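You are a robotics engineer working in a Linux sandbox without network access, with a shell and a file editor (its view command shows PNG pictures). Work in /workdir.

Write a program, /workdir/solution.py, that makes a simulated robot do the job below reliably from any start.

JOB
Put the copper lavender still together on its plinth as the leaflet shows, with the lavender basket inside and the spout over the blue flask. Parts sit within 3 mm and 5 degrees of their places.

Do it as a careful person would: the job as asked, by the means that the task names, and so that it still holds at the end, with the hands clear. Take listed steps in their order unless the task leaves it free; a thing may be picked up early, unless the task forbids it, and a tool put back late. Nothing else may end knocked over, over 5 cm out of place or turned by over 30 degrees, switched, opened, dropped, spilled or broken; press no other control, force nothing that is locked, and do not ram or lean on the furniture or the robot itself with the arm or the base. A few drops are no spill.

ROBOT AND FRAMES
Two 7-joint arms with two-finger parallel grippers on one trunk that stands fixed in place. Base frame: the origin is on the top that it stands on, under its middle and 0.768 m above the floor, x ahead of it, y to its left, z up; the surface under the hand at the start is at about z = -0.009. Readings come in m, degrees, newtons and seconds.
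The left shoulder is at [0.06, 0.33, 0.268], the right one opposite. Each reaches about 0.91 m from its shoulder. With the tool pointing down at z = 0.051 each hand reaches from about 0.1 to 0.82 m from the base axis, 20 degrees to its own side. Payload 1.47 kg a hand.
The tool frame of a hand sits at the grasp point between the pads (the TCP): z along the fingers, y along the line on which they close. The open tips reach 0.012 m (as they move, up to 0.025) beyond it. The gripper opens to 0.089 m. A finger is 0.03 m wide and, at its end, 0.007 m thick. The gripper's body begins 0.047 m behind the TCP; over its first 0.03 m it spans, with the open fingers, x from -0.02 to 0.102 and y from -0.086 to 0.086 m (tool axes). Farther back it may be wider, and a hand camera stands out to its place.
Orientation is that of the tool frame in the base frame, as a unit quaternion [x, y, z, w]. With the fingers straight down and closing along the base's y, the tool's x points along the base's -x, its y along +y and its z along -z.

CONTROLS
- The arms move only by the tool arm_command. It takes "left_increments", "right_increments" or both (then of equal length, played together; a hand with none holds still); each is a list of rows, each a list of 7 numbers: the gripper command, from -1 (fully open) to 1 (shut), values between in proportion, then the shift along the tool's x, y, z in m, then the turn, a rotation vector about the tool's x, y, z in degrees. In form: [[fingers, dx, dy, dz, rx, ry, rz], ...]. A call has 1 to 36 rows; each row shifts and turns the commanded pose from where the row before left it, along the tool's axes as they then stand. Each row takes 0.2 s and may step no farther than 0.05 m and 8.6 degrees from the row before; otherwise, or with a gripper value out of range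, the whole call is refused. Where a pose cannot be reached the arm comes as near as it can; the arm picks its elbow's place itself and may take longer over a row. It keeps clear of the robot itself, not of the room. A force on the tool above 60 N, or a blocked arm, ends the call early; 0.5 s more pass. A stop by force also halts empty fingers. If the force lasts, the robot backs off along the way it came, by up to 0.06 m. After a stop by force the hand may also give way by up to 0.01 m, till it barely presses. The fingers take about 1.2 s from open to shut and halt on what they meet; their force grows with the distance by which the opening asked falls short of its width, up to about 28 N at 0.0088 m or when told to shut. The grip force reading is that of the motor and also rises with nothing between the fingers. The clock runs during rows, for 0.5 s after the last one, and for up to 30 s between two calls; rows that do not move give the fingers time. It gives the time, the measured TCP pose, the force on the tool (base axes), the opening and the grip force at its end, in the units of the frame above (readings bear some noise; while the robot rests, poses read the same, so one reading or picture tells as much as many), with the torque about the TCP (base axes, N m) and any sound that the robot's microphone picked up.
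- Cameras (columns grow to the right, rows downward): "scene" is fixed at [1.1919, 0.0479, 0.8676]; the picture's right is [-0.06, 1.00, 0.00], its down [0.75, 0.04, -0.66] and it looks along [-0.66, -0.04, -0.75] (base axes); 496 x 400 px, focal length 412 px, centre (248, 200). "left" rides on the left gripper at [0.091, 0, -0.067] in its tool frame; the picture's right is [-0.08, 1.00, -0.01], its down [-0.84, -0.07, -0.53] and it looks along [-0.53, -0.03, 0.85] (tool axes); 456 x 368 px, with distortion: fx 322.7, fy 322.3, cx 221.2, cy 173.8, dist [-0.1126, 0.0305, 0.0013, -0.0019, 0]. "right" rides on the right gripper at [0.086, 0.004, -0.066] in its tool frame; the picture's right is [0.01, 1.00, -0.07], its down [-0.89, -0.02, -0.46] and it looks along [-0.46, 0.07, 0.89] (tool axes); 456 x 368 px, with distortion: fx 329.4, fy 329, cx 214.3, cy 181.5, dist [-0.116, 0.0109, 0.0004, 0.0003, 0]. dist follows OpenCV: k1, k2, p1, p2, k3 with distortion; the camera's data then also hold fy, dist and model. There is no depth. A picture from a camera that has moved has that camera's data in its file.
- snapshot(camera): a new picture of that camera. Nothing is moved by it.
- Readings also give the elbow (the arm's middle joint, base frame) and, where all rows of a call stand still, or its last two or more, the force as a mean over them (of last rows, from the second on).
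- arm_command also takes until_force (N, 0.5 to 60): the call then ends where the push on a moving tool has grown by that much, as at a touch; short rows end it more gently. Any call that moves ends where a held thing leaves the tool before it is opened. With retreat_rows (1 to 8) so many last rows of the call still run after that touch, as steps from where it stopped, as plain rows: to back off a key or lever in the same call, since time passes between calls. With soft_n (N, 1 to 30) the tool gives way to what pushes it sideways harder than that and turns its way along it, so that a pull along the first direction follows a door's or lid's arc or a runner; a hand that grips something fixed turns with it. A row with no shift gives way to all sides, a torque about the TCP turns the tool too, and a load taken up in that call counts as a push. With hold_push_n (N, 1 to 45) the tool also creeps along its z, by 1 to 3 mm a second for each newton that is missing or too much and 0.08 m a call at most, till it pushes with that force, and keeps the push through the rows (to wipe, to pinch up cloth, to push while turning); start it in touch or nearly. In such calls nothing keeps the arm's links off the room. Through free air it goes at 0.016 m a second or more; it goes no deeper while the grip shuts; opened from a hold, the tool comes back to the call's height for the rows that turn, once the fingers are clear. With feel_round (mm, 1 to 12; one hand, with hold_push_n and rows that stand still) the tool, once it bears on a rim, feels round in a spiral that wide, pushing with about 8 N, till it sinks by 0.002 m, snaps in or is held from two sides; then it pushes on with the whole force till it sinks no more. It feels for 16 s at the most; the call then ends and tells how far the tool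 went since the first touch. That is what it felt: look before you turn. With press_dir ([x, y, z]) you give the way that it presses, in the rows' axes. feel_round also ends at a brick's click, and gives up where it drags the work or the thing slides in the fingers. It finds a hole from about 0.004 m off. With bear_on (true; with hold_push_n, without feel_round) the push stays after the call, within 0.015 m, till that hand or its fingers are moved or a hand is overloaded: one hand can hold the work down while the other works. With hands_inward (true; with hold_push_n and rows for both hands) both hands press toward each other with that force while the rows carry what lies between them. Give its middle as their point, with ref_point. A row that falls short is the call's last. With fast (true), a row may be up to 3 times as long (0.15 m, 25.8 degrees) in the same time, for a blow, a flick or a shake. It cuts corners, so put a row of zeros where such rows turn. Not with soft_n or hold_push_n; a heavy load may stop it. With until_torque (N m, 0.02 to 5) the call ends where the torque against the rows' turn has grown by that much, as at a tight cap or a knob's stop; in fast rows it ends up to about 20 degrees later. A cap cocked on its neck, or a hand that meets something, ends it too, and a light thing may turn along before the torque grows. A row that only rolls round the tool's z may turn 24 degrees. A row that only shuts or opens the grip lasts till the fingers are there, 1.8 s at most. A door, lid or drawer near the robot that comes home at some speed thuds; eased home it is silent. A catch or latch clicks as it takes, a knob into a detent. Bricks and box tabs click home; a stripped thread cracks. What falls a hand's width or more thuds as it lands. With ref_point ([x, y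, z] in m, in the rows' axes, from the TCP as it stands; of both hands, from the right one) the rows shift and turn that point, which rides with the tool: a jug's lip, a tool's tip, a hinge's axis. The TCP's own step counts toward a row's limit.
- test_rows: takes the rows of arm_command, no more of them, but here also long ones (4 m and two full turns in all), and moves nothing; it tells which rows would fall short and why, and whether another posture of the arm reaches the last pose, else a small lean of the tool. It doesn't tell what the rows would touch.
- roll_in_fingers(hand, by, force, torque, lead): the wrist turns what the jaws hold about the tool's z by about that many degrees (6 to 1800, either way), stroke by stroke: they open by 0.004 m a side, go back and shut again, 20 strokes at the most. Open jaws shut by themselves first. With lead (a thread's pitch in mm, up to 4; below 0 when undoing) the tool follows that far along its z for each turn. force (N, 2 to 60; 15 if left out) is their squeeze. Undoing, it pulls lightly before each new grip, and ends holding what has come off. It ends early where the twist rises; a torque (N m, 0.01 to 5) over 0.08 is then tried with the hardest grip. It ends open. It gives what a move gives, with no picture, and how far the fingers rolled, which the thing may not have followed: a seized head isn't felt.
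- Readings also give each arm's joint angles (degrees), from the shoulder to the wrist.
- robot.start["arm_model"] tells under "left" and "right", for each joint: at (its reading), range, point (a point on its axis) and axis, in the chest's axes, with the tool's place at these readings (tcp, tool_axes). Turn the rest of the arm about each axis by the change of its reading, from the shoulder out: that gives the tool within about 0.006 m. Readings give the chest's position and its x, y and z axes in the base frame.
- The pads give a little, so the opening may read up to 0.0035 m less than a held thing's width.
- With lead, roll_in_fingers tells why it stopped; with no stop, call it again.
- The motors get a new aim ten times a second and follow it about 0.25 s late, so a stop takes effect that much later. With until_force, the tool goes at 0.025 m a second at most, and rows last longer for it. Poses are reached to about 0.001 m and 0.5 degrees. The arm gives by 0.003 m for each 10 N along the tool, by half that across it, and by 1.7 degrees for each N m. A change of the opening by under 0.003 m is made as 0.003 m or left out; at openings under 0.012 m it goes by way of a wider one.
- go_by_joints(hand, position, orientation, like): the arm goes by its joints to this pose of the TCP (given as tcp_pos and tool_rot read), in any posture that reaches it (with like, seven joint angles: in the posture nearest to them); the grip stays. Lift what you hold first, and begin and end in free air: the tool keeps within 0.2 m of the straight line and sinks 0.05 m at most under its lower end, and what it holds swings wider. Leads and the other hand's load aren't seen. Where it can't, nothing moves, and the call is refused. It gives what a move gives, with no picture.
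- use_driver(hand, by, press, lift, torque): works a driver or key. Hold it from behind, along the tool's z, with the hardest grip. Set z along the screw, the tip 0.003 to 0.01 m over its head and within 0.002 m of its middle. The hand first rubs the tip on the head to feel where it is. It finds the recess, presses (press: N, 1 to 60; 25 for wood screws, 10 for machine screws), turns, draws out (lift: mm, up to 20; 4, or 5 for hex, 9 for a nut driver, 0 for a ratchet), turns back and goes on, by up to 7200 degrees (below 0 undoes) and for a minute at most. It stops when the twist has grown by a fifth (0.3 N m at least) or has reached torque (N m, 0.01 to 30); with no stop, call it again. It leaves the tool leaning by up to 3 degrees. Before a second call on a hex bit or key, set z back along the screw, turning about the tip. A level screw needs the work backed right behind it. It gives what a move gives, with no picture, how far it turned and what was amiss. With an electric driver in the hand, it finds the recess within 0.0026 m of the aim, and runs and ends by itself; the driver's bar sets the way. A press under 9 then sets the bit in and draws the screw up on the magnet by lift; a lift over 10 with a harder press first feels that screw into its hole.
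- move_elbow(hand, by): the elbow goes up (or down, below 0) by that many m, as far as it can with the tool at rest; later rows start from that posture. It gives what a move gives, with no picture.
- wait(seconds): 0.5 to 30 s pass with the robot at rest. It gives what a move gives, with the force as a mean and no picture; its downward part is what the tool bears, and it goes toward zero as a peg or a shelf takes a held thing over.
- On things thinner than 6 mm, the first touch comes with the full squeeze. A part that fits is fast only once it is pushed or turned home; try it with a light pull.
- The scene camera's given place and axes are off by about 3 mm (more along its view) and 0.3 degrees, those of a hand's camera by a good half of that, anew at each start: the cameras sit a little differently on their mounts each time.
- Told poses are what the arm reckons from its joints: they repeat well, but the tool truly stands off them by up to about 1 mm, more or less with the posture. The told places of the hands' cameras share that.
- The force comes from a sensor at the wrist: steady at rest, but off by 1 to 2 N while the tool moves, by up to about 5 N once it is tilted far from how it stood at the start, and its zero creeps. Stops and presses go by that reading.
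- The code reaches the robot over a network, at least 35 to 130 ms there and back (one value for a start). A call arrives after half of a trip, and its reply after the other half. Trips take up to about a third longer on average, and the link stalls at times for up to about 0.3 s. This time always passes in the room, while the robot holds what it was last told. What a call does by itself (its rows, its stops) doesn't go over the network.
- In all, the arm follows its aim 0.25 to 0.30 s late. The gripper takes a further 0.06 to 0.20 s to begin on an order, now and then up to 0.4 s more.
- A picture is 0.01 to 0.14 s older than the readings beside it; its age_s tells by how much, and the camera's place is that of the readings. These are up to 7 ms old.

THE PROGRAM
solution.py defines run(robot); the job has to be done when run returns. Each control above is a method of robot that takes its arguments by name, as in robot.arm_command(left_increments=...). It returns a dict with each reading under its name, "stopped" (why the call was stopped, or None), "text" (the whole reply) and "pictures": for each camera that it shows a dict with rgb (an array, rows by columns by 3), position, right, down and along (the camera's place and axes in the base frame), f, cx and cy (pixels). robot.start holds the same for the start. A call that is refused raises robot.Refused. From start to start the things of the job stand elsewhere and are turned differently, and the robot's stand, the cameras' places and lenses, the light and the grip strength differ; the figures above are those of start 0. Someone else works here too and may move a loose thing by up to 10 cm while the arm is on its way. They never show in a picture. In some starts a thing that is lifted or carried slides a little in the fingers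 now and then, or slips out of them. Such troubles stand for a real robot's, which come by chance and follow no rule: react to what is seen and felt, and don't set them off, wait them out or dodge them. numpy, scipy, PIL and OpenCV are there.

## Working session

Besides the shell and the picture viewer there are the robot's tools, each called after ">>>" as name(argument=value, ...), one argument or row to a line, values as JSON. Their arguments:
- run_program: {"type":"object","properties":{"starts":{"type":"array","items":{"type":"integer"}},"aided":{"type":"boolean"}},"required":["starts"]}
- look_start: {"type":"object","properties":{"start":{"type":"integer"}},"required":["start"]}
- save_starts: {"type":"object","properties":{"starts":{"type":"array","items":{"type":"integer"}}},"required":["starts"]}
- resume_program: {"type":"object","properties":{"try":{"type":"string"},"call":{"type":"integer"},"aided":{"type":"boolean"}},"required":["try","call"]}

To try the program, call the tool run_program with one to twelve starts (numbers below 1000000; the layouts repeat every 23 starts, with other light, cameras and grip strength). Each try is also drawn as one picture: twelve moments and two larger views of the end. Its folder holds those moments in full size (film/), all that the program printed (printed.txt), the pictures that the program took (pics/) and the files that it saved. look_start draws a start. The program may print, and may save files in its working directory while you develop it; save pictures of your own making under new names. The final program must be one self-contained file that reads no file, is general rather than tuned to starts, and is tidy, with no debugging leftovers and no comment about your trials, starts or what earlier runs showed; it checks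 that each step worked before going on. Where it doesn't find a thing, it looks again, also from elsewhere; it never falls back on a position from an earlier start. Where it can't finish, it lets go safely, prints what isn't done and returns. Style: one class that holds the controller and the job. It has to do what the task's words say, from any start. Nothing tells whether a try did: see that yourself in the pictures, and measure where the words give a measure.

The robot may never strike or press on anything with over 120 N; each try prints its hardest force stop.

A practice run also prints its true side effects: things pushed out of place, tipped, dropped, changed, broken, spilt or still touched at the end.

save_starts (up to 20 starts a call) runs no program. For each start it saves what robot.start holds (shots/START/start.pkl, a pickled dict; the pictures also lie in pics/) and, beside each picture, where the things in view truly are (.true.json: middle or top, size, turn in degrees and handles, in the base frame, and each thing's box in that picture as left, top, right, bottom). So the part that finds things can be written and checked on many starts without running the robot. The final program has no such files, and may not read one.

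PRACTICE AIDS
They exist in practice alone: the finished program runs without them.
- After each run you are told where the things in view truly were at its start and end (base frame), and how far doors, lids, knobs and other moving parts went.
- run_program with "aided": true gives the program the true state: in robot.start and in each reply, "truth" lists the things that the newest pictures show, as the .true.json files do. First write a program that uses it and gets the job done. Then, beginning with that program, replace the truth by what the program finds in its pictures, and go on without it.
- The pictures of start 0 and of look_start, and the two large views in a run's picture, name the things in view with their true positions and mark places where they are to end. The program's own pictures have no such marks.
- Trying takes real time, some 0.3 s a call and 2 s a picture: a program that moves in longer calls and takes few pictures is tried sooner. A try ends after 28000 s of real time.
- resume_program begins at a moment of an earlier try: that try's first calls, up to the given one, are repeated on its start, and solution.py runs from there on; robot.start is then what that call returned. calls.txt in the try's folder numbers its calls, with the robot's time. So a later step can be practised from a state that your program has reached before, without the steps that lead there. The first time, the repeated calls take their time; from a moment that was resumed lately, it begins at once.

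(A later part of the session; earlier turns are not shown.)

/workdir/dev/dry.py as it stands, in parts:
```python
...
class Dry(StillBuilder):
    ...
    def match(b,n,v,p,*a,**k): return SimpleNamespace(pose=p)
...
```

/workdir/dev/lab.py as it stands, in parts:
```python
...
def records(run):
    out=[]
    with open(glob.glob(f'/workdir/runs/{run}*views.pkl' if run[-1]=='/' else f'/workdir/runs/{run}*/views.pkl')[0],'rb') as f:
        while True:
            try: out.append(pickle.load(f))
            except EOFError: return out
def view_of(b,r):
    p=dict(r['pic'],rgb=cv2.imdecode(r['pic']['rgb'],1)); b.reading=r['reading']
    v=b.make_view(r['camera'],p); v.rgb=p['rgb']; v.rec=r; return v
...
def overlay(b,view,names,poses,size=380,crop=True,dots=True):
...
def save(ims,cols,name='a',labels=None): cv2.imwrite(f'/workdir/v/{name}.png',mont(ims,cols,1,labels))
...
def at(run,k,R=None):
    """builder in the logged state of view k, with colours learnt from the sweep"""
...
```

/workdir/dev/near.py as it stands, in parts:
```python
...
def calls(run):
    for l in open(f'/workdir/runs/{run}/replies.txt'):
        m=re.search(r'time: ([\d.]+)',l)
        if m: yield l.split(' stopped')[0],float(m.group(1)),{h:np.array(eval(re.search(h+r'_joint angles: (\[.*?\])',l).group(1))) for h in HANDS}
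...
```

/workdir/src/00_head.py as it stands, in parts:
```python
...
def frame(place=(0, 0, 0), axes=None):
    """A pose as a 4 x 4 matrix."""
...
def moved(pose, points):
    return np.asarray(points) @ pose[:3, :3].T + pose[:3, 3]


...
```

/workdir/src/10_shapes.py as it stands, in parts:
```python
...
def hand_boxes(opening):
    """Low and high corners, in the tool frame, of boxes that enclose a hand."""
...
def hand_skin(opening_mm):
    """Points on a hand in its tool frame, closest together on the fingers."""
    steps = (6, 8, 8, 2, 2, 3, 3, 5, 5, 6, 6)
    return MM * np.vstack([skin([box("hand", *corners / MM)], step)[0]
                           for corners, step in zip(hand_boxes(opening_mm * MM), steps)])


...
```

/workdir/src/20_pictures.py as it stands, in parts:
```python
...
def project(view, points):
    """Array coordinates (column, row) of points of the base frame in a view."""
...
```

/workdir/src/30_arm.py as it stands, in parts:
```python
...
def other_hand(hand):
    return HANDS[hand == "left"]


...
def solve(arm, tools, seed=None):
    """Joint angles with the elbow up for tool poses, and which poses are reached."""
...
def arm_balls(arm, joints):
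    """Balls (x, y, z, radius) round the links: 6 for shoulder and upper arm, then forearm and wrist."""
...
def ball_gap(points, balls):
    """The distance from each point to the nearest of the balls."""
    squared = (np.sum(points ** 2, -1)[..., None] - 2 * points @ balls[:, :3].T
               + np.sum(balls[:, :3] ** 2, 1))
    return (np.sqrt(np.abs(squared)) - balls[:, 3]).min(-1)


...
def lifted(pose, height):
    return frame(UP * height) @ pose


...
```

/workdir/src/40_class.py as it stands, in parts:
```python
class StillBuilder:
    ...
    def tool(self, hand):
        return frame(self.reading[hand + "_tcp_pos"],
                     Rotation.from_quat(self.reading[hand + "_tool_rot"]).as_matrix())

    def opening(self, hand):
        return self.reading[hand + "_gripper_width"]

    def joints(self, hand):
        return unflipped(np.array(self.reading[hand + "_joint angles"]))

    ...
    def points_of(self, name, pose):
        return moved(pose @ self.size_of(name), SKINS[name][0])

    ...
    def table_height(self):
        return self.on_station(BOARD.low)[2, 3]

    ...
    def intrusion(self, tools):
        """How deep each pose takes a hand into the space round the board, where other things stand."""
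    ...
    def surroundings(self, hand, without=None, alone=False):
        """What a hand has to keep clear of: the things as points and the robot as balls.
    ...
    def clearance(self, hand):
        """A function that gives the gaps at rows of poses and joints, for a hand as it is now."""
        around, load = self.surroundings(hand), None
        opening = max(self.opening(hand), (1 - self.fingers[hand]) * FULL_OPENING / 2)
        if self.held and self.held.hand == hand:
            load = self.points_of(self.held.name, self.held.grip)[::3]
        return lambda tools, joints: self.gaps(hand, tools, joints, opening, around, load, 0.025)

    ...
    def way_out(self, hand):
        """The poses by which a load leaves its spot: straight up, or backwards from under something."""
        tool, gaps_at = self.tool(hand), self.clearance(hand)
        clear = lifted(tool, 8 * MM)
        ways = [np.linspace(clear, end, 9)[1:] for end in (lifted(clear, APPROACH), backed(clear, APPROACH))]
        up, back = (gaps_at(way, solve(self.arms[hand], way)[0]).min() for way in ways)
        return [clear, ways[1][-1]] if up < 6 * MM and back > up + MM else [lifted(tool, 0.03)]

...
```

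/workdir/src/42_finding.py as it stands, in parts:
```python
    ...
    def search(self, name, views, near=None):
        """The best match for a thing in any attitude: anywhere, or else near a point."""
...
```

```bash
cd /workdir; cat dev/hooks.py; cat dev/lab.py; grep -n "^\[3[3-6][0-9]s\|^\[4[0-9][0-9]s" runs/017_start34/log.txt | cut -c1-220 | head -70
```

```text
# ---- development hooks
import pickle as _pk, time as _tm, traceback as _tb
np.set_printoptions(precision=1,suppress=True,linewidth=170)
_NAMES={'spirit burner':'burner','iron fire ring':'fire ring','copper boiler':'boiler','copper column':'column','lavender basket':'basket','onion dome':'dome','blue essence flask':'flask','cooling pot':'cooling pot','cooling coil':'coil','swan neck pipe':'pipe','still plinth':'station','leaflet':'leaflet'}
def _log(*a):
    with open('log.txt','a') as f: print(*a,file=f)
_T={}; _TAG=['']
def _tpose(n):
    t=_T[n]; P=frame(t['centre'])@turn('z',t['yaw'])
    if n=='leaflet': return P@frame([0,-t['size'][1]/2,-t['size'][2]/2])@turn('x',-LEAFLET_LEAN)
    return P@frame([-(t['size'][0]-t['size'][1])/2 if n=='cooling pot' else 0,0,-t['size'][2]/2])
def _upd(r):
    for t in r.get('truth') or []:
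        if t['name'] in _NAMES: _T[_NAMES[t['name']]]=t
def _err(self,n,P):
    if n not in _T: return ''
    t=_T[n]; c=moved(P@self.size_of(n),[22.27 if n=='cooling pot' else 0,0,HEIGHT[n]/2])
    return f"err {(c-t['centre'])*1000} tilt {tilt_of(P):.1f}/{t['tilt']}"+(f" dyaw {(yaw_of(P)-t['yaw']+180)%360-180:.1f}" if n=='station' or n in KEYED else '')
def _snapshot(self,camera):
    r=self.robot.snapshot(camera=camera); _upd(r); p=r['pictures'][camera]
    rec=dict(tag=_TAG[-1],camera=camera,pic=dict(p,rgb=cv2.imencode('.png',p['rgb'],[cv2.IMWRITE_PNG_COMPRESSION,1])[1]),truth=dict(_T),reading={k:v for k,v in self.reading.items() if k not in('pictures','truth','text')},
      poses=dict(self.poses),scale=self.scale.copy(),fix={k:v.copy() for k,v in self.mount_fix.items()},held=self.held and dict(vars(self.held)),placed=list(self.placed),
      more={k:_pk.loads(_pk.dumps(getattr(self,k))) for k in('casts','last_seen','seated','moves','shunned','shaken')})
    with open('views.pkl','ab') as f: _pk.dump(rec,f)
    self._n=getattr(self,'_n',-1)+1
    return self.make_view(camera,p)
StillBuilder.snapshot=_snapshot
def _wrap(name,after=None):
    if not hasattr(StillBuilder,name): return
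    f=getattr(StillBuilder,name)
    def g(self,*a,**k):
        _TAG.append(name+':'+(a[0] if a and isinstance(a[0],str) else self.held.name if self.held else '')); t0=_tm.process_time()
        try: r=f(self,*a,**k)
        finally: tag=_TAG.pop()
        s=after and after(self,r,*a)
        if s is not None: _log(f"[{self.reading['time']:.0f}s v{getattr(self,'_n',0)} cpu{_tm.process_time()-t0:.1f}] {tag} {s}")
        return r
    setattr(StillBuilder,name,g)
def _off(self,n):
    if n not in self.poses: return ' LOST'
    d=inverse(self.place_of(n))@self.poses[n]
    return _err(self,n,self.poses[n])+(f" off {d[:3,3]*1000} tilt {tilt_of(d):.1f} yaw {yaw_of(d):.1f} misfit {self.misfit(n):.2f}" if np.linalg.norm(d[:3,3])<0.03 else f" at {np.int32(self.poses[n][:3,3]*1000)} tilt {tilt_of(self.poses[n]):.1f}")
_Q=[]
_wrap('match',lambda s,r,*a:_Q.append(r.quality))
def _q():
    s=f" q {max(_Q,default=0):.2f}/{len(_Q)}"; _Q.clear(); return s
_wrap('inspect',lambda s,r,n,*a:_off(s,n)+_q())
_wrap('seek',lambda s,r,n,*a:_off(s,n)+_q())
_wrap('check_still',lambda s,r:f"{s.placed} {np.round(np.array(_Q)*100)}"+_q())
_wrap('see_held',lambda s,r,*a:_err(s,s.held.name,s.tool(s.held.hand)@s.held.grip)+f" grip {s.held.grip[:3,3]*1000} {Rotation.from_matrix(FINGERS_DOWN[:3,:3]@s.held.grip[:3,:3]).as_euler('zyx',degrees=True)} w {s.opening(s.held.hand)*1000:.1f}"+f" q {np.round(np.array(_Q)*100)}"+_q()[:0])
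_wrap('survey',lambda s,r:_err(s,'station',s.poses['station'])+f" scale {s.scale*100} missing {[n for n in SEARCH_ORDER if n not in s.poses]}"+_q()[:0])
_wrap('choose_grasp',lambda s,r,n,g,*a:f"goals {len(g)} cost {r.cost:.1f}"+(f" {r.hand} lean {180-tilt_of(r.grasp.tool):.0f} w {r.grasp.width*1000:.1f} grip {inverse(r.grasp.tool)[:3,3]*1000}" if r.cost<1e9 else ''))
_wrap('lower',lambda s,r,*a:f"{r*1000:.1f}" if r>0.0015 else None)
def _elb(s,h):
    a=s.arms[h]; return np.linalg.norm(forward(a,solve(a,[s.tool(h)])[0])[1][0,3]-s.reading[h+'_elbow'])
_wrap('lift_elbow',lambda s,r,h:f"still {_elb(s,h):.2f} {s.joints(h)}" if _elb(s,h)>0.08 else None)
_wrap('swing_over',lambda s,r,h,t:f"{s.tool(h)[:3,3]*1000}" if s.poses else None)
_wrap('send',lambda s,r,h,*a:f"{s.reading['stopped']} "+' '.join(l[-90:] for l in s.reading['text'].split('\n') if 'out of reach' in l)+f" {s.joints(h)}" if r and not(_TAG[-1].startswith('lower') and s.reading['stopped']) else None)
_wrap('route',lambda s,r,h,t:None if len(r) else f"NONE {s.tool(h)[:3,3]*1000} {t[:3,3]*1000}")
_wrap('notice_moves',lambda s,r,v:f"{v.camera} lost {list(set(PARTS)-set(s.poses))} shaken {s.shaken}" if r or (s.shaken and 'check_still:' not in _TAG) else None)
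for _n in('put','pick','sweep','side_views','recover'): _wrap(_n)
_wrap('work',lambda s,r:f"placed {len(s.placed)}")
_mi=Mishap.__init__
def _mishap(self,*a): _mi(self,*a); _log('   MISHAP',_TAG,*a)
Mishap.__init__=_mishap
class _Robot:
    def __init__(s,r): s._r=r; s._n=0
    def __getattr__(s,k):
        f=getattr(s._r,k)
        if k in('start','Refused'): return f
        def g(**a):
            s._n+=1
            try: r=f(**a)
            except s._r.Refused as e:
                open('replies.txt','a').write(f"{s._n} {k} REFUSED {e}\n"); _log('   REFUSED',s._n,k,_TAG[2:],str(e)[:150]); raise
            if k!='snapshot':
                n=[len(v) for q,v in a.items() if q.endswith('increments')]
                open('replies.txt','a').write(f"{s._n} {k} {n} {_TAG[2:]} {[q for q in a]} stopped={r['stopped']} {r['text']!r}\n")
            return r
        return g
_init=StillBuilder.__init__
StillBuilder.__init__=lambda s,r:_init(s,_Robot(r))
"""offline lab: loads the program's source and logged views"""
from util import *
import glob,time
np.set_printoptions(precision=2,suppress=True,linewidth=170)
exec(''.join(open(f).read() for f in sorted(glob.glob('/workdir/src/*.py'))))
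NAMES={'spirit burner':'burner','iron fire ring':'fire ring','copper boiler':'boiler','copper column':'column','lavender basket':'basket','onion dome':'dome','blue essence flask':'flask','cooling pot':'cooling pot','cooling coil':'coil','swan neck pipe':'pipe','still plinth':'station','leaflet':'leaflet'}
def tpose(t):
    n=NAMES[t['name']]; P=frame(t['centre'])@turn('z',t['yaw'])
    if n=='leaflet': return P@frame([0,-t['size'][1]/2,-t['size'][2]/2])@turn('x',-LEAFLET_LEAN)
    return P@frame([-(t['size'][0]-t['size'][1])/2 if n=='cooling pot' else 0,0,-t['size'][2]/2])
def builder(st=0):
    return StillBuilder(SimpleNamespace(start=start(st)))
def records(run):
    out=[]
    with open(glob.glob(f'/workdir/runs/{run}*views.pkl' if run[-1]=='/' else f'/workdir/runs/{run}*/views.pkl')[0],'rb') as f:
        while True:
            try: out.append(pickle.load(f))
            except EOFError: return out
def view_of(b,r):
    p=dict(r['pic'],rgb=cv2.imdecode(r['pic']['rgb'],1)); b.reading=r['reading']
    v=b.make_view(r['camera'],p); v.rgb=p['rgb']; v.rec=r; return v
def tscale(T):
    return np.array(scales({t['name']:t for t in T.values()}))
def overlay(b,view,names,poses,size=380,crop=True,dots=True):
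    P=[];W=[]
    for n in names:
        pts,tg=b.seen_outline(view,n,poses)[:2]
        if len(pts)<3: continue
        pl,px,nr=b.drawn(view,n,poses[n],pts,tg); P.append(px); W.append(nearest_edges(view,px,nr,0.8)[1])
    if not P: P=[np.array([[0,0],view.size])]; W=[np.zeros(2)]
    P=np.vstack(P); W=np.concatenate(W)
    lo,hi=(P.min(0)-8,P.max(0)+8) if crop is True else (np.zeros(2),view.size*1.) if crop is False else crop
    c=(lo+hi)/2; k=size/(hi-lo).max(); s=-1 if view.camera!='scene' else 1
    M=np.array([[s*k,0,size/2-s*k*c[0]],[0,s*k,size/2-s*k*c[1]]])
    im=cv2.warpAffine((255*(view.rgb[:,:,::-1]/255.)**0.75).astype(np.uint8),M,(size,size),flags=cv2.INTER_CUBIC)
    for p,w in zip(P@M[:,:2].T+M[:,2],W if dots else []): cv2.circle(im,tuple(np.int32(p*16)),14,(0,255,0) if w>0.4 else (255,0,255),-1,cv2.LINE_AA,4)
    return im
def around(view,pt,r):
    c=project(view,pt); h=r*view.focal[0]/np.linalg.norm(pt-view.pose[:3,3]); return (c-h,c+h)
def save(ims,cols,name='a',labels=None): cv2.imwrite(f'/workdir/v/{name}.png',mont(ims,cols,1,labels))
def err(b,n,P,T):
    if n not in T: return np.zeros(5)
    t=T[n]
    if n=='leaflet': c=b.middle(n,P)
    else: c=moved(P@b.size_of(n),[22.27 if n=='cooling pot' else 0,0,t['size'][2]/2/MM/b.scale[1]])
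    return np.r_[(c-t['centre'])*1000,tilt_of(P)-t['tilt'],(yaw_of(P)-t['yaw']+180)%360-180 if n not in PARTS or n in KEYED else 0]
def calibrated():
    for s,st in zip((1,3,6,7,9,10),pickle.load(open('/workdir/dev/calib.pkl','rb'))):
        R=records('009_start%d/'%s); b=builder(s); b.scale=st[1]; b.start=s
        for h in HANDS: b.mount_fix[h]=frame(st[2][h][:3])@turn_about(np.zeros(3),st[2][h][3:])
        V=[view_of(b,r) for r in R[2:]]; T={**R[-1]['truth'],**R[2]['truth']}
        b.poses={n:tpose(t) for n,t in T.items()}; b.learn_colours([v for v in V if v.rec['tag'] in('scene','mid')])
        yield b,V,T
def at(run,k,R=None):
    """builder in the logged state of view k, with colours learnt from the sweep"""
    R=R or records(run+'/'); b=builder(0); r=R[k]
    b.poses,b.scale,b.mount_fix,b.placed=dict(r['poses']),r['scale'],r['fix'],r['placed']
    b.held=r['held'] and SimpleNamespace(**r['held'])
    for x in R[:2]: b.mounts[x['camera']]=view_of(b,x).told; b.mounts[x['camera']]=inverse(b.tool(x['camera']))@b.mounts[x['camera']]
    b.learn_colours([view_of(b,x) for x in R[2:10]]); b.reading=r['reading']; vars(b).update(r.get('more',{}))
    return b,R
31:[346s v54 cpu0.7] inspect:column err [ 0.8 -0.7 -0.5] tilt 91.9/89 at [ 498 -476   36] tilt 91.9 q 0.55/2
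32:[346s v54 cpu2.5] choose_grasp:column goals 24 cost 12.0 right lean 100 w 54.2 grip [-44.2   0.    0.1]
33:[346s v54 cpu3.2] choose_grasp:column goals 72 cost 13.9 right lean 90 w 54.2 grip [-44.9   0.    7.9]
34:[365s v56 cpu0.2] see_held:column err [1.1 0.6 1.6] tilt 89.8/89 grip [-43.2   0.    7.7] [-16.6 -87.9  -1.9] w 52.9 q [38. 61. 61.]
35:[365s v56 cpu6.1] route:right NONE [ 527.8 -441.7   72.5] [ 500.2 -520.4   68.4]
36:[365s v56 cpu3.7] route:right NONE [ 527.8 -441.7   72.5] [ 469.4 -427.8  490. ]
37:[365s v56 cpu3.8] swing_over:right [ 527.8 -441.7   72.5]
38:[365s v56 cpu6.3] route:right NONE [ 527.8 -441.7   72.5] [ 500.2 -520.4   68.4]
39:[365s v56 cpu4.0] route:right NONE [ 527.8 -441.7   72.5] [ 469.4 -427.8  490. ]
40:[365s v56 cpu4.0] swing_over:right [ 527.8 -441.7   72.5]
41:[365s v56 cpu6.4] route:right NONE [ 527.8 -441.7   72.5] [ 500.2 -520.4   68.4]
43:[365s v56 cpu5.5] route:right NONE [ 527.8 -441.7   72.5] [ 526.5 -442.8   56. ]
44:[365s v56 cpu4.1] route:right NONE [ 527.8 -441.7   72.5] [ 469.4 -427.8  490. ]
45:[365s v56 cpu4.1] swing_over:right [ 527.8 -441.7   72.5]
46:[365s v56 cpu5.5] route:right NONE [ 527.8 -441.7   72.5] [ 526.5 -442.8   56. ]
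47:[365s v56 cpu4.1] route:right NONE [ 527.8 -441.7   72.5] [ 469.4 -427.8  490. ]
48:[365s v56 cpu4.1] swing_over:right [ 527.8 -441.7   72.5]
49:[365s v56 cpu5.6] route:right NONE [ 527.8 -441.7   72.5] [ 526.5 -442.8   56. ]
52:[417s v59 cpu1.1] check_still: ['burner', 'fire ring', 'boiler'] [61.] q 0.61/1
53:[426s v61 cpu2.7] seek:column err [ 0.1 -0.4 -0.4] tilt 91.1/89 at [ 498 -476   36] tilt 91.1 q 0.58/16
54:[437s v63 cpu0.8] inspect:column err [ 0.8 -0.3  0.4] tilt 90.0/89 at [ 499 -476   36] tilt 90.0 q 0.59/1
55:[437s v63 cpu2.7] choose_grasp:column goals 24 cost 10.5 right lean 80 w 54.2 grip [44.2  0.  15.7]
56:[437s v63 cpu6.5] choose_grasp:column goals 72 cost 14.7 right lean 80 w 54.2 grip [-44.2   0.   15.7]
57:[459s v66 cpu0.1] see_held:column err [ 0.3  1.3 -0.5] tilt 88.7/90 grip [-44.2   0.1  18.2] [  0.2 -78.2   1.5] w 52.6 q [55. 59.]
58:[459s v66 cpu6.6] route:right NONE [ 527.2 -438.6   74.5] [ 502.2 -523.2   72. ]
59:[459s v66 cpu3.9] route:right NONE [ 527.2 -438.6   74.5] [ 527.2 -438.6  490. ]
60:[459s v66 cpu3.9] swing_over:right [ 527.2 -438.6   74.5]
61:[459s v66 cpu6.7] route:right NONE [ 527.2 -438.6   74.5] [ 502.2 -523.2   72. ]
62:[459s v66 cpu3.9] route:right NONE [ 527.2 -438.6   74.5] [ 527.2 -438.6  490. ]
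63:[459s v66 cpu4.0] swing_over:right [ 527.2 -438.6   74.5]
64:[459s v66 cpu7.0] route:right NONE [ 527.2 -438.6   74.5] [ 502.2 -523.2   72. ]
66:[459s v66 cpu5.6] route:right NONE [ 527.2 -438.6   74.5] [ 528.4 -438.8   60.1]
67:[459s v66 cpu4.1] route:right NONE [ 527.2 -438.6   74.5] [ 527.2 -438.6  490. ]
68:[459s v66 cpu4.1] swing_over:right [ 527.2 -438.6   74.5]
69:[459s v66 cpu5.9] route:right NONE [ 527.2 -438.6   74.5] [ 528.4 -438.8   60.1]
70:[459s v66 cpu4.3] route:right NONE [ 527.2 -438.6   74.5] [ 527.2 -438.6  490. ]
71:[459s v66 cpu4.3] swing_over:right [ 527.2 -438.6   74.5]
72:[459s v66 cpu5.6] route:right NONE [ 527.2 -438.6   74.5] [ 528.4 -438.8   60.1]
74:[493s v66 cpu0.0] lower:right 44.8
```

```bash
cd /workdir/dev; cat > t1.py <<'E'
from lab import *
R=records('017_start34/')
last=None
for k,r in enumerate(R):
    t=r['truth'].get('station')
    if t and (last is None or np.abs(np.r_[t['centre'],t['yaw']/1000]-last).max()>0.0005):
        last=np.r_[t['centre'],t['yaw']/1000]; print(k,r['tag'],round(r['reading']['time']),t['centre'],t['yaw'])
b,_=at('017_start34',56,R)
h='right'; b.fingers[h]=1
g=b.clearance(h); T=b.tool(h); print('gap here',g([T],[b.joints(h)]), b.joints(h), solve(b.arms[h],[T]))
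ar=b.surroundings(h)
links=arm_balls(b.arms[h],b.joints(h))[0]
print(ar.tree.query(links[:,:3])[0]-links[:,3])
print(ball_gap(links[:,:3],ar.balls)-links[:,3])
pts=moved(T,hand_skin(53)); print(ar.tree.query(pts)[0].min(), pts[:,2].min()-b.table_height(), b.intrusion(T[None]))
for up in (0.01,0.03,0.05,0.1,0.2):
    U=lifted(T,up); j,r=solve(b.arms[h],[U],b.joints(h)); print(up,r,g([U],j),b.intrusion(U[None]),j)
E
OMP_NUM_THREADS=1 python3 t1.py; grep -n "lower:" ../runs/017_start34/replies.txt | sed -n 1,3p | cut -c1-900
```

```text
0 survey: 4 [0.448, -0.141, 0.053] 86.0
119 inspect:dome 888 [0.448, -0.134, 0.053] 87.0
150 inspect:flask 1129 [0.448, -0.135, 0.053] 87.0
263 see_held:cooling pot 1953 [0.449, -0.135, 0.053] 86.0
266 inspect:cooling pot 1977 [0.449, -0.136, 0.053] 86.0
gap here [0.] [ -6.9  24.8  -9.1 109.5   8.7  60.8 -73.1] (array([[-15.85,  24.43,   0.79, 109.74,   4.14,  60.4 , -69.86]]), array([ True]))
[0.18 0.18 0.24 0.25 0.29 0.33 0.4  0.37 0.34 0.31 0.29 0.26 0.24 0.22 0.4  0.38 0.36 0.21 0.24 0.27 0.17 0.19 0.15 0.11]
[-0.06 -0.04 -0.08 -0.01  0.07  0.14  0.24  0.23  0.24  0.25  0.26  0.27  0.29  0.32  0.17  0.21  0.25  0.35  0.33  0.3   0.33  0.42  0.41  0.4 ]
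0.0005089405062063547 0.043341131838663345 [0.04]
0.01 [ True] [0.] [0.03] [[ -6.81  23.73  -9.2  109.28   8.44  62.13 -72.91]]
0.03 [ True] [0.] [0.01] [[ -6.69  21.86  -9.4  108.39   7.98  64.84 -72.49]]
0.05 [ True] [0.01] [0.] [[ -6.58  20.16  -9.6  107.29   7.56  67.6  -72.08]]
0.1 [ True] [0.03] [0.] [[ -6.32  16.67 -10.04 103.52   6.73  74.77 -71.19]]
0.2 [ True] [0.03] [0.] [[ -6.15  13.3  -10.66  91.51   5.93  90.04 -69.88]]
43:63 arm_command [14] ['pick:burner', 'lower:right', 'send:right'] ['right_increments', 'until_force'] stopped=None "time: 139.5\nleft_tcp_pos: [0.3201, 0.5203, 0.4203]\nleft_tool_rot: [0.953, 0.302, 0.001, 0.002]\nleft_contact_force: [0.0, 0.3, 0.1]\nleft_moment: [-0.05, 0.02, 0.0]\nleft_gripper_width: 0.0889\nleft_gripper_force: 0.0\nleft_joint angles: [-35.8, -26.9, -0.3, 110.7, 0.0, 96.2, -0.9]\nleft_elbow: [-0.01, 0.2799, 0.5531]\nright_tcp_pos: [0.614, 0.0045, 0.0417]\nright_tool_rot: [0.875, 0.485, 0.0, 0.001]\nright_contact_force: [0.6, 0.2, -0.1]\nright_moment: [-0.03, 0.09, 0.0]\nright_gripper_width: 0.0619\nright_gripper_force: 0.0\nright_joint angles: [21.9, 47.7, 12.9, 79.4, -11.9, 54.2, -20.3]\nright_elbow: [0.2889, -0.2249, 0.427]\nright joints allow a turn about the tool's z of: [220.0, -170.0]\nchest position: [0.0001, -0.0001, 0.268]\nchest axes: [[1.0, 0.0, 0.0], [0.0
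56:78 arm_command [1] ['put:burner', 'lower:right', 'send:right'] ['right_increments', 'until_force'] stopped=None "time: 156.3\nleft_tcp_pos: [0.3201, 0.5203, 0.4203]\nleft_tool_rot: [0.953, 0.302, 0.001, 0.002]\nleft_contact_force: [0.2, 0.4, 0.2]\nleft_moment: [-0.06, 0.05, 0.0]\nleft_gripper_width: 0.0889\nleft_gripper_force: 0.2\nleft_joint angles: [-35.8, -26.9, -0.3, 110.7, 0.0, 96.2, -0.9]\nleft_elbow: [-0.01, 0.2799, 0.5531]\nright_tcp_pos: [0.4419, -0.2294, 0.0664]\nright_tool_rot: [0.973, 0.232, 0.008, -0.002]\nright_contact_force: [0.2, 0.3, -0.6]\nright_moment: [-0.04, 0.03, 0.01]\nright_gripper_width: 0.0461\nright_gripper_force: 27.3\nright_joint angles: [8.1, 2.5, 6.5, 144.8, -0.2, 31.8, -12.0]\nright_elbow: [0.1229, -0.315, 0.5578]\nright joints allow a turn about the tool's z of: [180.0, -160.0]\nchest position: [0.0001, -0.0001, 0.268]\nchest axes: [[1.0, 0.0, 0.0], [0
57:79 arm_command [8] ['put:burner', 'lower:right', 'send:right'] ['right_increments', 'until_force'] stopped=stopped in row 6 (right hand): the force on the tool changed by as much as was asked; the commanded pose now lies on the row's line, as far along as the tool got "time: 158.2\nleft_tcp_pos: [0.3201, 0.5203, 0.4203]\nleft_tool_rot: [0.953, 0.302, 0.001, 0.002]\nleft_contact_force: [0.4, 0.5, 0.0]\nleft_moment: [-0.07, 0.07, 0.0]\nleft_gripper_width: 0.0889\nleft_gripper_force: 0.1\nleft_joint angles: [-35.8, -26.9, -0.3, 110.7, 0.0, 96.2, -0.9]\nleft_elbow: [-0.01, 0.2799, 0.5531]\nright_tcp_pos: [0.4427, -0.2291, 0.0587]\nright_tool_rot: [0.974, 0.228, 0.006, -0.001]\nright_contact_force: [-0.3, 0.5, 0.2]\nright_moment: [-0.1, 0.02, 0.0]\nright_gripper_width: 0.0461\nright_gripper_force: 27.0\nright_joint angles: [8.1, 3.9, 6.5, 144.8, -0.5, 30.6, -11.2]\nright_elbow: [0.1309, -0
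```

```bash
cd /workdir/dev; cat > rep.py <<'E'
"""rep.py RUN T0 T1 : compact replies between two robot times"""
import sys,re
run,t0,t1=sys.argv[1],float(sys.argv[2]),float(sys.argv[3])
for l in open(f'/workdir/runs/{run}/replies.txt'):
    m=re.search(r'time: ([\d.]+)',l)
    if not m or not t0<=float(m[1])<=t1: continue
    h='left' if "'left_increments'" in l or ':left' in l[:200] else 'right'
    g=lambda k:re.search(h+'_'+k+r': (\[.*?\]|[\d.-]+)',l)[1].replace(' ','')
    head=re.match(r'(\d+) (\w+) (\[.*?\]) (\[.*?\])',l)
    st=re.search(r'stopped=(.*?) ["\']time',l)
    hd=re.findall(r'heard:[^\\]*',l)
    print(head[1],m[1],head[2][:4],head[3],head[4].replace("'",'').replace(', send:'+h,''),g('tcp_pos'),'F',g('contact_force'),'w',g('gripper_width'),(st[1][:60] if st and st[1]!='None' else ''),*hd, *([g('tool_rot'),g('joint angles')] if len(sys.argv)>4 else []))
E
python3 rep.py 017_start34 850 890; python3 rep.py 017_start34 355 402
```

```text
461 850.5 arm_ [2] [pick:dome] [0.5968,-0.5511,0.1107] F [-1.0,0.3,0.1] w 0.0857 
464 854.3 arm_ [14] [pick:dome, lower:right] [0.5889,-0.5167,0.05] F [-1.0,0.2,0.2] w 0.0857 
465 855.1 arm_ [1] [pick:dome] [0.589,-0.5169,0.0502] F [-0.8,0.0,0.2] w 0.0857 
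466 855.8 arm_ [1] [pick:dome] [0.5898,-0.5178,0.0499] F [-0.9,0.2,0.0] w 0.0857 
467 856.6 arm_ [1] [pick:dome] [0.5895,-0.5172,0.0512] F [-0.7,0.3,0.1] w 0.0857 
468 857.4 arm_ [1] [pick:dome] [0.5886,-0.5176,0.0494] F [-0.7,0.2,0.2] w 0.0857 
469 859.0 arm_ [2] [pick:dome] [0.589,-0.517,0.0493] F [-1.1,0.1,0.2] w 0.0706 
470 860.4 arm_ [4] [pick:dome] [0.5892,-0.5172,0.0797] F [-0.8,0.3,-0.9] w 0.0706 
471 861.4 arm_ [2] [pick:dome, see_held:dome] [0.5893,-0.5171,0.0799] F [-0.7,0.3,-0.7] w 0.0706 
473 867.7 arm_ [24] [put:dome] [0.5787,-0.4916,0.059] F [-1.0,0.7,0.7] w 0.0706 
474 868.8 move [] [put:dome, lift_elbow:right] [0.5783,-0.4908,0.0591] F [-0.8,0.6,0.5] w 0.0706 
475 869.7 arm_ [2] [put:dome, see_held:dome] [0.5782,-0.4908,0.0588] F [-1.1,0.8,0.6] w 0.0706 
477 871.4 arm_ [1] [put:dome] [0.5784,-0.4918,0.059] F [-0.7,1.1,0.7] w 0.0706 
478 872.4 arm_ [2] [put:dome, see_held:dome] [0.5784,-0.4919,0.059] F [-0.7,0.5,0.7] w 0.0706 
480 874.1 arm_ [2] [put:dome] [0.5767,-0.4942,0.0493] F [1.0,-3.3,1.8] w 0.0706 
481 874.9 arm_ [1] [put:dome] [0.5763,-0.4945,0.0488] F [2.0,-6.4,1.6] w 0.0706 
482 875.7 arm_ [1] [put:dome] [0.5751,-0.4926,0.0497] F [0.3,-8.7,3.8] w 0.0706 
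483 876.5 arm_ [1] [put:dome] [0.5761,-0.4926,0.0492] F [-2.0,-10.6,5.2] w 0.0706 
484 877.2 arm_ [1] [put:dome, lower:right] [0.5759,-0.4923,0.049] F [-2.1,-11.8,6.2] w 0.0706 
485 878.4 arm_ [11] [put:dome, lower:right] [0.5766,-0.4911,0.0473] F [-0.3,0.6,1.0] w 0.0706 stopped in row 3 (right hand): the force on the tool changed
486 879.5 arm_ [10] [put:dome, lower:right] [0.5764,-0.4908,0.0459] F [-1.2,1.1,1.8] w 0.0706 stopped in row 3 (right hand): the force on the tool changed
487 880.7 arm_ [10] [put:dome, lower:right] [0.5767,-0.4907,0.0456] F [-0.7,1.1,0.7] w 0.0706 stopped in row 3 (right hand): the force on the tool changed
488 882.1 arm_ [2] [put:dome] [0.5767,-0.4907,0.0456] F [-0.2,0.8,1.8] w 0.0803 
489 883.7 arm_ [5] [put:dome] [0.5556,-0.5362,0.0505] F [-0.6,0.4,1.7] w 0.0803 
490 886.6 arm_ [11] [inspect:dome] [0.5555,-0.4927,0.153] F [0.0,0.0,0.6] w 0.0886 
491 887.6 arm_ [2] [inspect:dome] [0.556,-0.4926,0.1531] F [0.1,0.2,0.5] w 0.0886 
215 358.3 arm_ [15] [pick:column, lower:right] [0.5287,-0.4416,0.0425] F [-0.3,0.3,-0.7] w 0.0698 
216 359.1 arm_ [1] [pick:column] [0.5279,-0.4426,0.0423] F [-0.4,0.7,-0.5] w 0.0698 
217 359.8 arm_ [1] [pick:column] [0.5272,-0.4416,0.0424] F [-0.6,0.6,-0.6] w 0.0698 
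218 360.6 arm_ [1] [pick:column] [0.5285,-0.4418,0.0432] F [-0.6,0.6,-0.6] w 0.0698 
219 361.4 arm_ [1] [pick:column] [0.528,-0.4422,0.0433] F [-0.5,0.7,-0.6] w 0.0698 
220 362.9 arm_ [2] [pick:column] [0.5279,-0.4421,0.043] F [-0.5,0.3,-0.7] w 0.0529 
221 364.4 arm_ [4] [pick:column] [0.5277,-0.4417,0.0728] F [-0.9,0.4,-1.6] w 0.0529 
222 365.4 arm_ [2] [pick:column, see_held:column] [0.5278,-0.4417,0.0725] F [-0.7,0.5,-1.5] w 0.0529 
224 397.9 arm_ [19] [recover:column, lower:right] [0.5272,-0.4421,0.0431] F [-0.7,0.2,0.0] w 0.0526 stopped in row 10 (right hand): the force on the tool change
225 399.0 arm_ [11] [recover:column, lower:right] [0.5278,-0.4423,0.0429] F [-0.9,0.3,-0.1] w 0.0526 stopped in row 2 (right hand): the force on the tool changed
226 400.4 arm_ [2] [recover:column] [0.5279,-0.4424,0.0428] F [-0.8,0.2,-0.4] w 0.0623 
227 401.9 arm_ [5] [recover:column] [0.5387,-0.4488,0.0916] F [-1.1,0.5,-0.9] w 0.0623 
```

```bash
cd /workdir/dev; python3 rep.py 017_start34 872 878 full; grep -n "def hand_boxes" -A32 ../src/10_shapes.py; grep "^\[8[0-9][0-9]s" ../runs/017_start34/log.txt | cut -c1-200; cat > t1.py <<'E'
from lab import *
R=records('017_start34/')
ims=[]
for k in (56,116,117,118):
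    b,_=at('017_start34',k,R); v=view_of(b,R[k]); n=b.held.name
    P={**b.poses,n:b.tool('right')@b.held.grip}
    ims.append(overlay(b,v,[n,'station'],P,450,False))
save(ims,2)
T=frame((0.5759,-0.4923,0.049),b.tool('right')[:3,:3]); print(T)
pts=moved(T,hand_skin(70)); ar=b.surroundings('right'); d,i=ar.tree.query(pts); k=d.argmin(); print(d[k],pts[k],hand_skin(70)[k])
for n,p in b.poses.items(): print(n,p[:3,3], cKDTree(b.points_of(n,p)).query(pts)[0].min())
b,_=at('017_start34',56,R);pts=moved(b.tool('right'),hand_skin(53))
for n,p in b.poses.items(): print(n,p[:3,3], cKDTree(b.points_of(n,p)).query(pts)[0].min())
E
OMP_NUM_THREADS=1 python3 t1.py
```

```text
478 872.4 arm_ [2] [put:dome, see_held:dome] [0.5784,-0.4919,0.059] F [-0.7,0.5,0.7] w 0.0706  [0.613,0.42,0.534,-0.403] [-60.5,62.7,24.6,84.3,49.6,87.2,-136.7]
480 874.1 arm_ [2] [put:dome] [0.5767,-0.4942,0.0493] F [1.0,-3.3,1.8] w 0.0706  [0.633,0.392,0.551,-0.377] [-62.3,60.6,24.7,90.3,53.3,82.1,-139.7]
481 874.9 arm_ [1] [put:dome] [0.5763,-0.4945,0.0488] F [2.0,-6.4,1.6] w 0.0706  [0.634,0.389,0.551,-0.378] [-62.4,60.6,24.7,90.5,53.5,82.0,-139.5]
482 875.7 arm_ [1] [put:dome] [0.5751,-0.4926,0.0497] F [0.3,-8.7,3.8] w 0.0706  [0.634,0.387,0.55,-0.381] [-62.4,60.5,24.7,90.8,53.6,82.1,-139.4]
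483 876.5 arm_ [1] [put:dome] [0.5761,-0.4926,0.0492] F [-2.0,-10.6,5.2] w 0.0706  [0.636,0.385,0.553,-0.376] [-62.6,60.1,24.8,91.5,54.1,81.3,-139.8]
484 877.2 arm_ [1] [put:dome, lower:right] [0.5759,-0.4923,0.049] F [-2.1,-11.8,6.2] w 0.0706  [0.636,0.386,0.55,-0.379] [-62.4,60.3,24.7,91.2,53.8,81.6,-139.4]
283:def hand_boxes(opening):
284-    """Low and high corners, in the tool frame, of boxes that enclose a hand."""
285-    tip, pad = finger_tip(opening), opening / 2
286-    boxes = [((-0.024, -0.058, -0.077), (0.024, 0.058, -0.047)),
287-             ((-0.042, -0.058, -0.170), (0.042, 0.058, -0.077)),
288-             ((0.0, -0.030, -0.120), (0.120, 0.030, -0.050))]
289-    for thickness, back, front in ((0.007, tip - 0.009, tip), (0.012, tip - 0.04, tip - 0.009),
290-                                   (0.028, tip - 0.055, tip - 0.04), (0.05, -0.08, tip - 0.055)):
291-        outer = min(pad + thickness, 0.086)
292-        boxes += [((-0.0155, pad, back), (0.0155, outer, front)),
293-                  ((-0.0155, -outer, back), (0.0155, -pad, front))]
294-    return np.array(boxes)
295-
296-
297-@cache
298-def hand_skin(opening_mm):
299-    """Points on a hand in its tool frame, closest together on the fingers."""
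300-    steps = (6, 8, 8, 2, 2, 3, 3, 5, 5, 6, 6)
301-    return MM * np.vstack([skin([box("hand", *corners / MM)], step)[0]
302-                           for corners, step in zip(hand_boxes(opening_mm * MM), steps)])
303-
304-
305-# ---------------------------------------------------------------- the job's data
306-
307-def grip(width, height, depth, floor, lean, cost=0.0, spare=16, at=(0, 0), yaws=range(0, 360, 15),
308-         askew=np.eye(4)):
309-    """A family of grasps, in the part's nominal mm.
310-
311-    The pads close on that width at that height, depth back from their tips, which stay above
312-    floor. The hand may lean by so many degrees about its closing line and comes in with spare
313-    more than the width. It may be turned by any of the yaws about the part's axis, or about
314-    an axis that is askew to it.
315-    """
[830s v113 cpu0.7] inspect:dome err [0.4 0.1 1.3] tilt 117.5/119 at [ 569 -492   55] tilt 117.5 q 0.52/1
[830s v113 cpu1.2] choose_grasp:dome goals 24 cost 11.6 right lean 90 w 69.9 grip [-28.8  -0.    9.5]
[830s v113 cpu8.7] choose_grasp:dome goals 96 cost inf
[830s v113 cpu4.3] choose_grasp:dome goals 96 cost 11.8 right lean 90 w 69.9 grip [-28.8  -0.    9.5]
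[861s v116 cpu0.6] see_held:dome err [ 0.4 -2.   1.8] tilt 117.5/123 grip [-28.8  -0.    9.5] [-15. -90.  -0.] w 70.6 q [49. 28. 20.  6. 29. 16. 17. 20. 11. 25.]
[870s v117 cpu0.6] see_held:dome err [-0.8  0.1  1.6] tilt 17.4/17 grip [-29.1  -0.1   7.1] [161.8 -84.2 173.7] w 70.6 q [32. 16. 10. 33. 17. 31. 25.  9. 33.]
[872s v118 cpu0.6] see_held:dome err [-0.1  0.4  2. ] tilt 12.3/12 grip [-29.    0.5   7. ] [157.8 -83.5 163.7] w 70.6 q [39. 38. 12. 35. 36. 32. 25. 16. 49.]
[881s v118 cpu0.0] lower:right 17.9
[892s v120 cpu3.4] inspect:dome err [ 0.2 -3.   1. ] tilt 0.0/0 at [ 579 -487   10] tilt 0.0 q 0.68/17
[892s v120 cpu0.9] choose_grasp:dome goals 24 cost 0.0 right lean 0 w 20.9 grip [ 0.   0.  85.3]
[[ 0.08  0.95  0.32  0.58]
 [ 0.08 -0.32  0.94 -0.49]
 [ 0.99 -0.05 -0.1   0.05]
 [ 0.    0.    0.    1.  ]]
0.005593930682036171 [ 0.55 -0.57  0.02] [-0.04  0.   -0.08]
station [ 0.45 -0.14  0.01] 0.005593930682036171
basket [ 0.44 -0.23  0.15] 0.24429697275344797
burner [ 0.44 -0.23  0.03] 0.22911655334757985
fire ring [ 0.44 -0.23  0.03] 0.20639435669922052
boiler [ 0.44 -0.23  0.07] 0.2009292431322679
column [ 0.44 -0.23  0.13] 0.23894916008073278
leaflet [0.33 0.16 0.01] 0.4721837361876102
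flask [ 0.67 -0.26  0.02] 0.22046809054413607
cooling pot [ 0.36 -0.49  0.01] 0.04837943738409299
dome [ 0.58 -0.49  0.03] 0.000936089051347367
coil [0.58 0.13 0.01] 0.5558226180157724
pipe [ 0.6  -0.12  0.01] 0.27023129545889313
station [ 0.45 -0.14  0.01] 0.03215780846698871
leaflet [0.33 0.16 0.01] 0.3962428674475732
flask [ 0.67 -0.26  0.02] 0.13427504751534863
basket [0.63 0.23 0.01] 0.554852841760279
burner [ 0.44 -0.23  0.03] 0.16221668064833158
fire ring [ 0.44 -0.23  0.03] 0.12871315515909623
boiler [ 0.44 -0.23  0.07] 0.11473936372714481
cooling pot [ 0.36 -0.49  0.01] 0.07961370222732157
dome [ 0.55 -0.42  0.01] 0.0005089405062063547
coil [0.58 0.12 0.01] 0.4344157787861713
pipe [ 0.6  -0.12  0.01] 0.1463550658470741
column [ 0.5  -0.48  0.04] 0.000667737588015646
```

View /workdir/v/a.png

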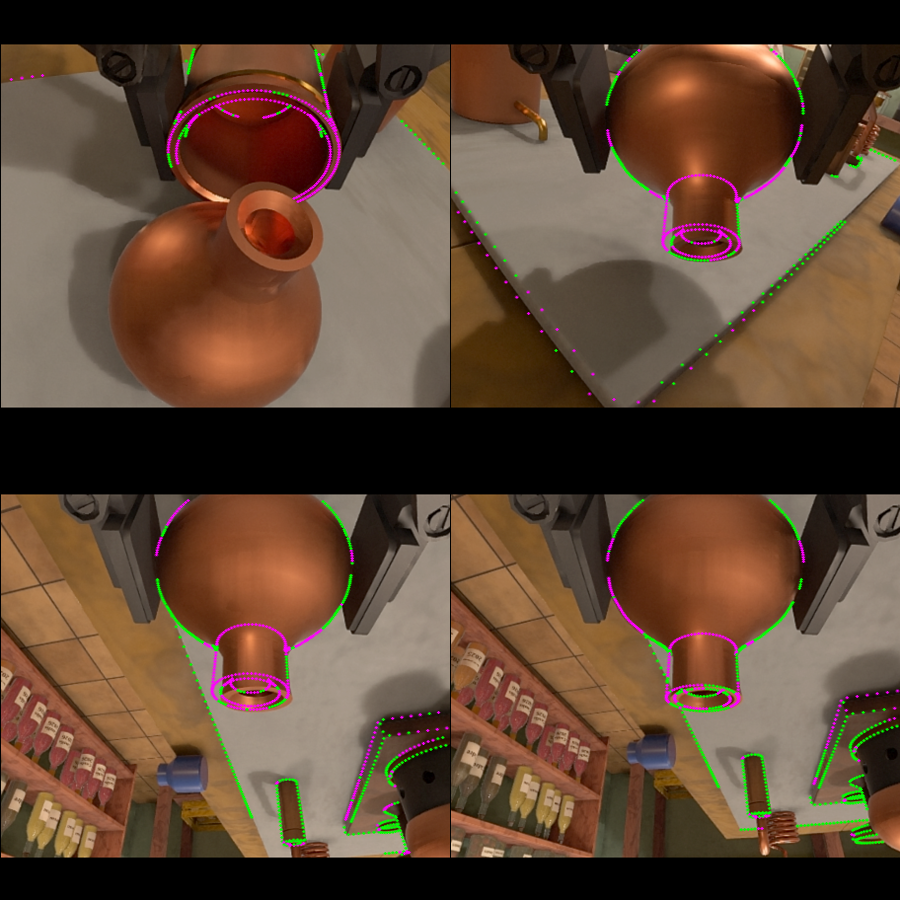

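```bash
cd /workdir/dev; cat > t1.py <<'E'
from lab import *
R=records('017_start34/')
b,_=at('017_start34',56,R); T=b.tool('right'); print(T)
tree=cKDTree(b.points_of('dome',b.poses['dome']))
for up in (-0.03,-0.02,-0.01,0,0.01,0.02,0.03,0.04):
    pts=moved(lifted(T,up),hand_skin(53)); d,i=tree.query(pts); k=d.argmin(); L=moved(lifted(T,up),b.points_of('column',b.held.grip))
    print(up,d[k]*1000,hand_skin(53)[k]*1000,tree.data[i[k]]*1000, tree.query(L)[0].min()*1000)
print(b.way_out('right'))
ims=[]
for run in ('017_start9','017_start22','017_start26','017_start33'):
    R=records(run+'/')
    for k,r in enumerate(R):
        if r['tag'].startswith('side_views'):
            b,_=at(run,k,R); v=view_of(b,r); h=other_hand(r['camera'])
            im=cv2.resize(v.rgb[:,:,::-1],None,fx=1.5,fy=1.5)
            for lo,hi in hand_boxes(b.opening(h))[:3]:
                C=np.array(list(product(*zip(lo,hi)))); 
                for i in range(8):
                    for j in range(i):
                        if (C[i]!=C[j]).sum()==1:
                            P=project(v,moved(b.tool(h),np.linspace(C[i],C[j],10)))*1.5
                            cv2.polylines(im,[np.int32(P)],False,(0,255,0),1)
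            ims.append(im[::-1,::-1].copy()); break
save(ims,2)
E
OMP_NUM_THREADS=1 python3 t1.py; grep -n "^def skin" -A32 ../src/10_shapes.py; grep -n "SKINS" ../src/10_shapes.py
```

```text
[[ 0.61  0.76 -0.22  0.53]
 [ 0.79 -0.59  0.13 -0.44]
 [-0.03 -0.26 -0.97  0.07]
 [ 0.    0.    0.    1.  ]]
-0.03 0.33666495315190625 [ 15.5  -26.5   13.14] [ 514.17 -412.19   36.3 ] 0.2531112542451359
-0.02 0.7559569764882204 [ 7.75 30.   13.14] [ 552.97 -451.12   31.89] 0.4355294863682959
-0.01 0.7841401824459854 [11.62 33.5  13.14] [ 556.85 -450.67   41.32] 0.26806893502335316
0 0.5089405062063547 [15.5  33.5  16.14] [ 558.83 -446.83   47.95] 0.9899588752386309
0.01 1.6023205073647586 [15.5  26.5  22.14] [ 551.41 -443.41   53.5 ] 1.1866836635226796
0.02 7.132505017154754 [15.5  26.5  22.14] [ 551.69 -437.32   58.7 ] 0.9727043686936045
0.03 14.497296353820296 [15.5  26.5  22.14] [ 550.13 -427.98   74.85] 3.8702291446660446
0.04 14.434909994936136 [15.5  26.5  22.14] [ 550.14 -428.03   83.  ] 4.864626023393029
[array([[ 0.61,  0.76, -0.22,  0.53],
       [ 0.79, -0.59,  0.13, -0.44],
       [-0.03, -0.26, -0.97,  0.1 ],
       [ 0.  ,  0.  ,  0.  ,  1.  ]])]
200:def skin(pieces, step):
201-    """Points all over the pieces, with their normals and paints."""
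202-    runs = [(*np.broadcast_arrays(*run), np.full(len(run[0]), piece.paint))
203-            for piece in pieces for run in piece_skin(piece, step)]
204-    return [np.concatenate(column) for column in zip(*runs)]
205-
206-
207-SKINS = {name: skin(pieces, 4.0) for name, pieces in SHAPES.items()}
208-HEIGHT = {name: points[:, 2].max() for name, (points, _, _) in SKINS.items()}
209-
210-
211-@cache
212-def probes(name):
213-    """Points just within a thing, their paints, and points just off it, in a shuffled order."""
214-    points, normals, paints = SKINS[name]
215-    if name == "leaflet":
216-        on_rim = normals[:, 1] == 0
217-        points, normals, paints = points[on_rim], 3 * normals[on_rim], paints[on_rim]
218-    outward = np.sum(normals * unit(points - [0, 0, HEIGHT[name] / 2]), 1) > -0.2
219-    chosen = np.random.default_rng(0).permutation(np.flatnonzero(outward | (name == "pipe")))[:90]
220-    return (points - 1.5 * normals)[chosen], paints[chosen], (points + 7 * normals)[chosen]
221-
222-
223-@cache
224-def attitudes(name, upset):
225-    """The ways a thing may be turned on a top: standing, or else leaning, lying or upended."""
226-    yaws = [turn("z", yaw) for yaw in range(0, 360, 10 if name in ("pipe", "leaflet") else 20)]
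227-    if not upset:
228-        return yaws if name == "pipe" else [np.eye(4)]
229-    if name == "leaflet":
230-        return [yaw @ turn("x", -LEAFLET_LEAN) for yaw in yaws]
231-    if name == "pipe":
232-        return [yaw @ turn("x", tip) for yaw in yaws for tip in (-90, -55, 55, 90)]
207:SKINS = {name: skin(pieces, 4.0) for name, pieces in SHAPES.items()}
208:HEIGHT = {name: points[:, 2].max() for name, (points, _, _) in SKINS.items()}
214:    points, normals, paints = SKINS[name]
```

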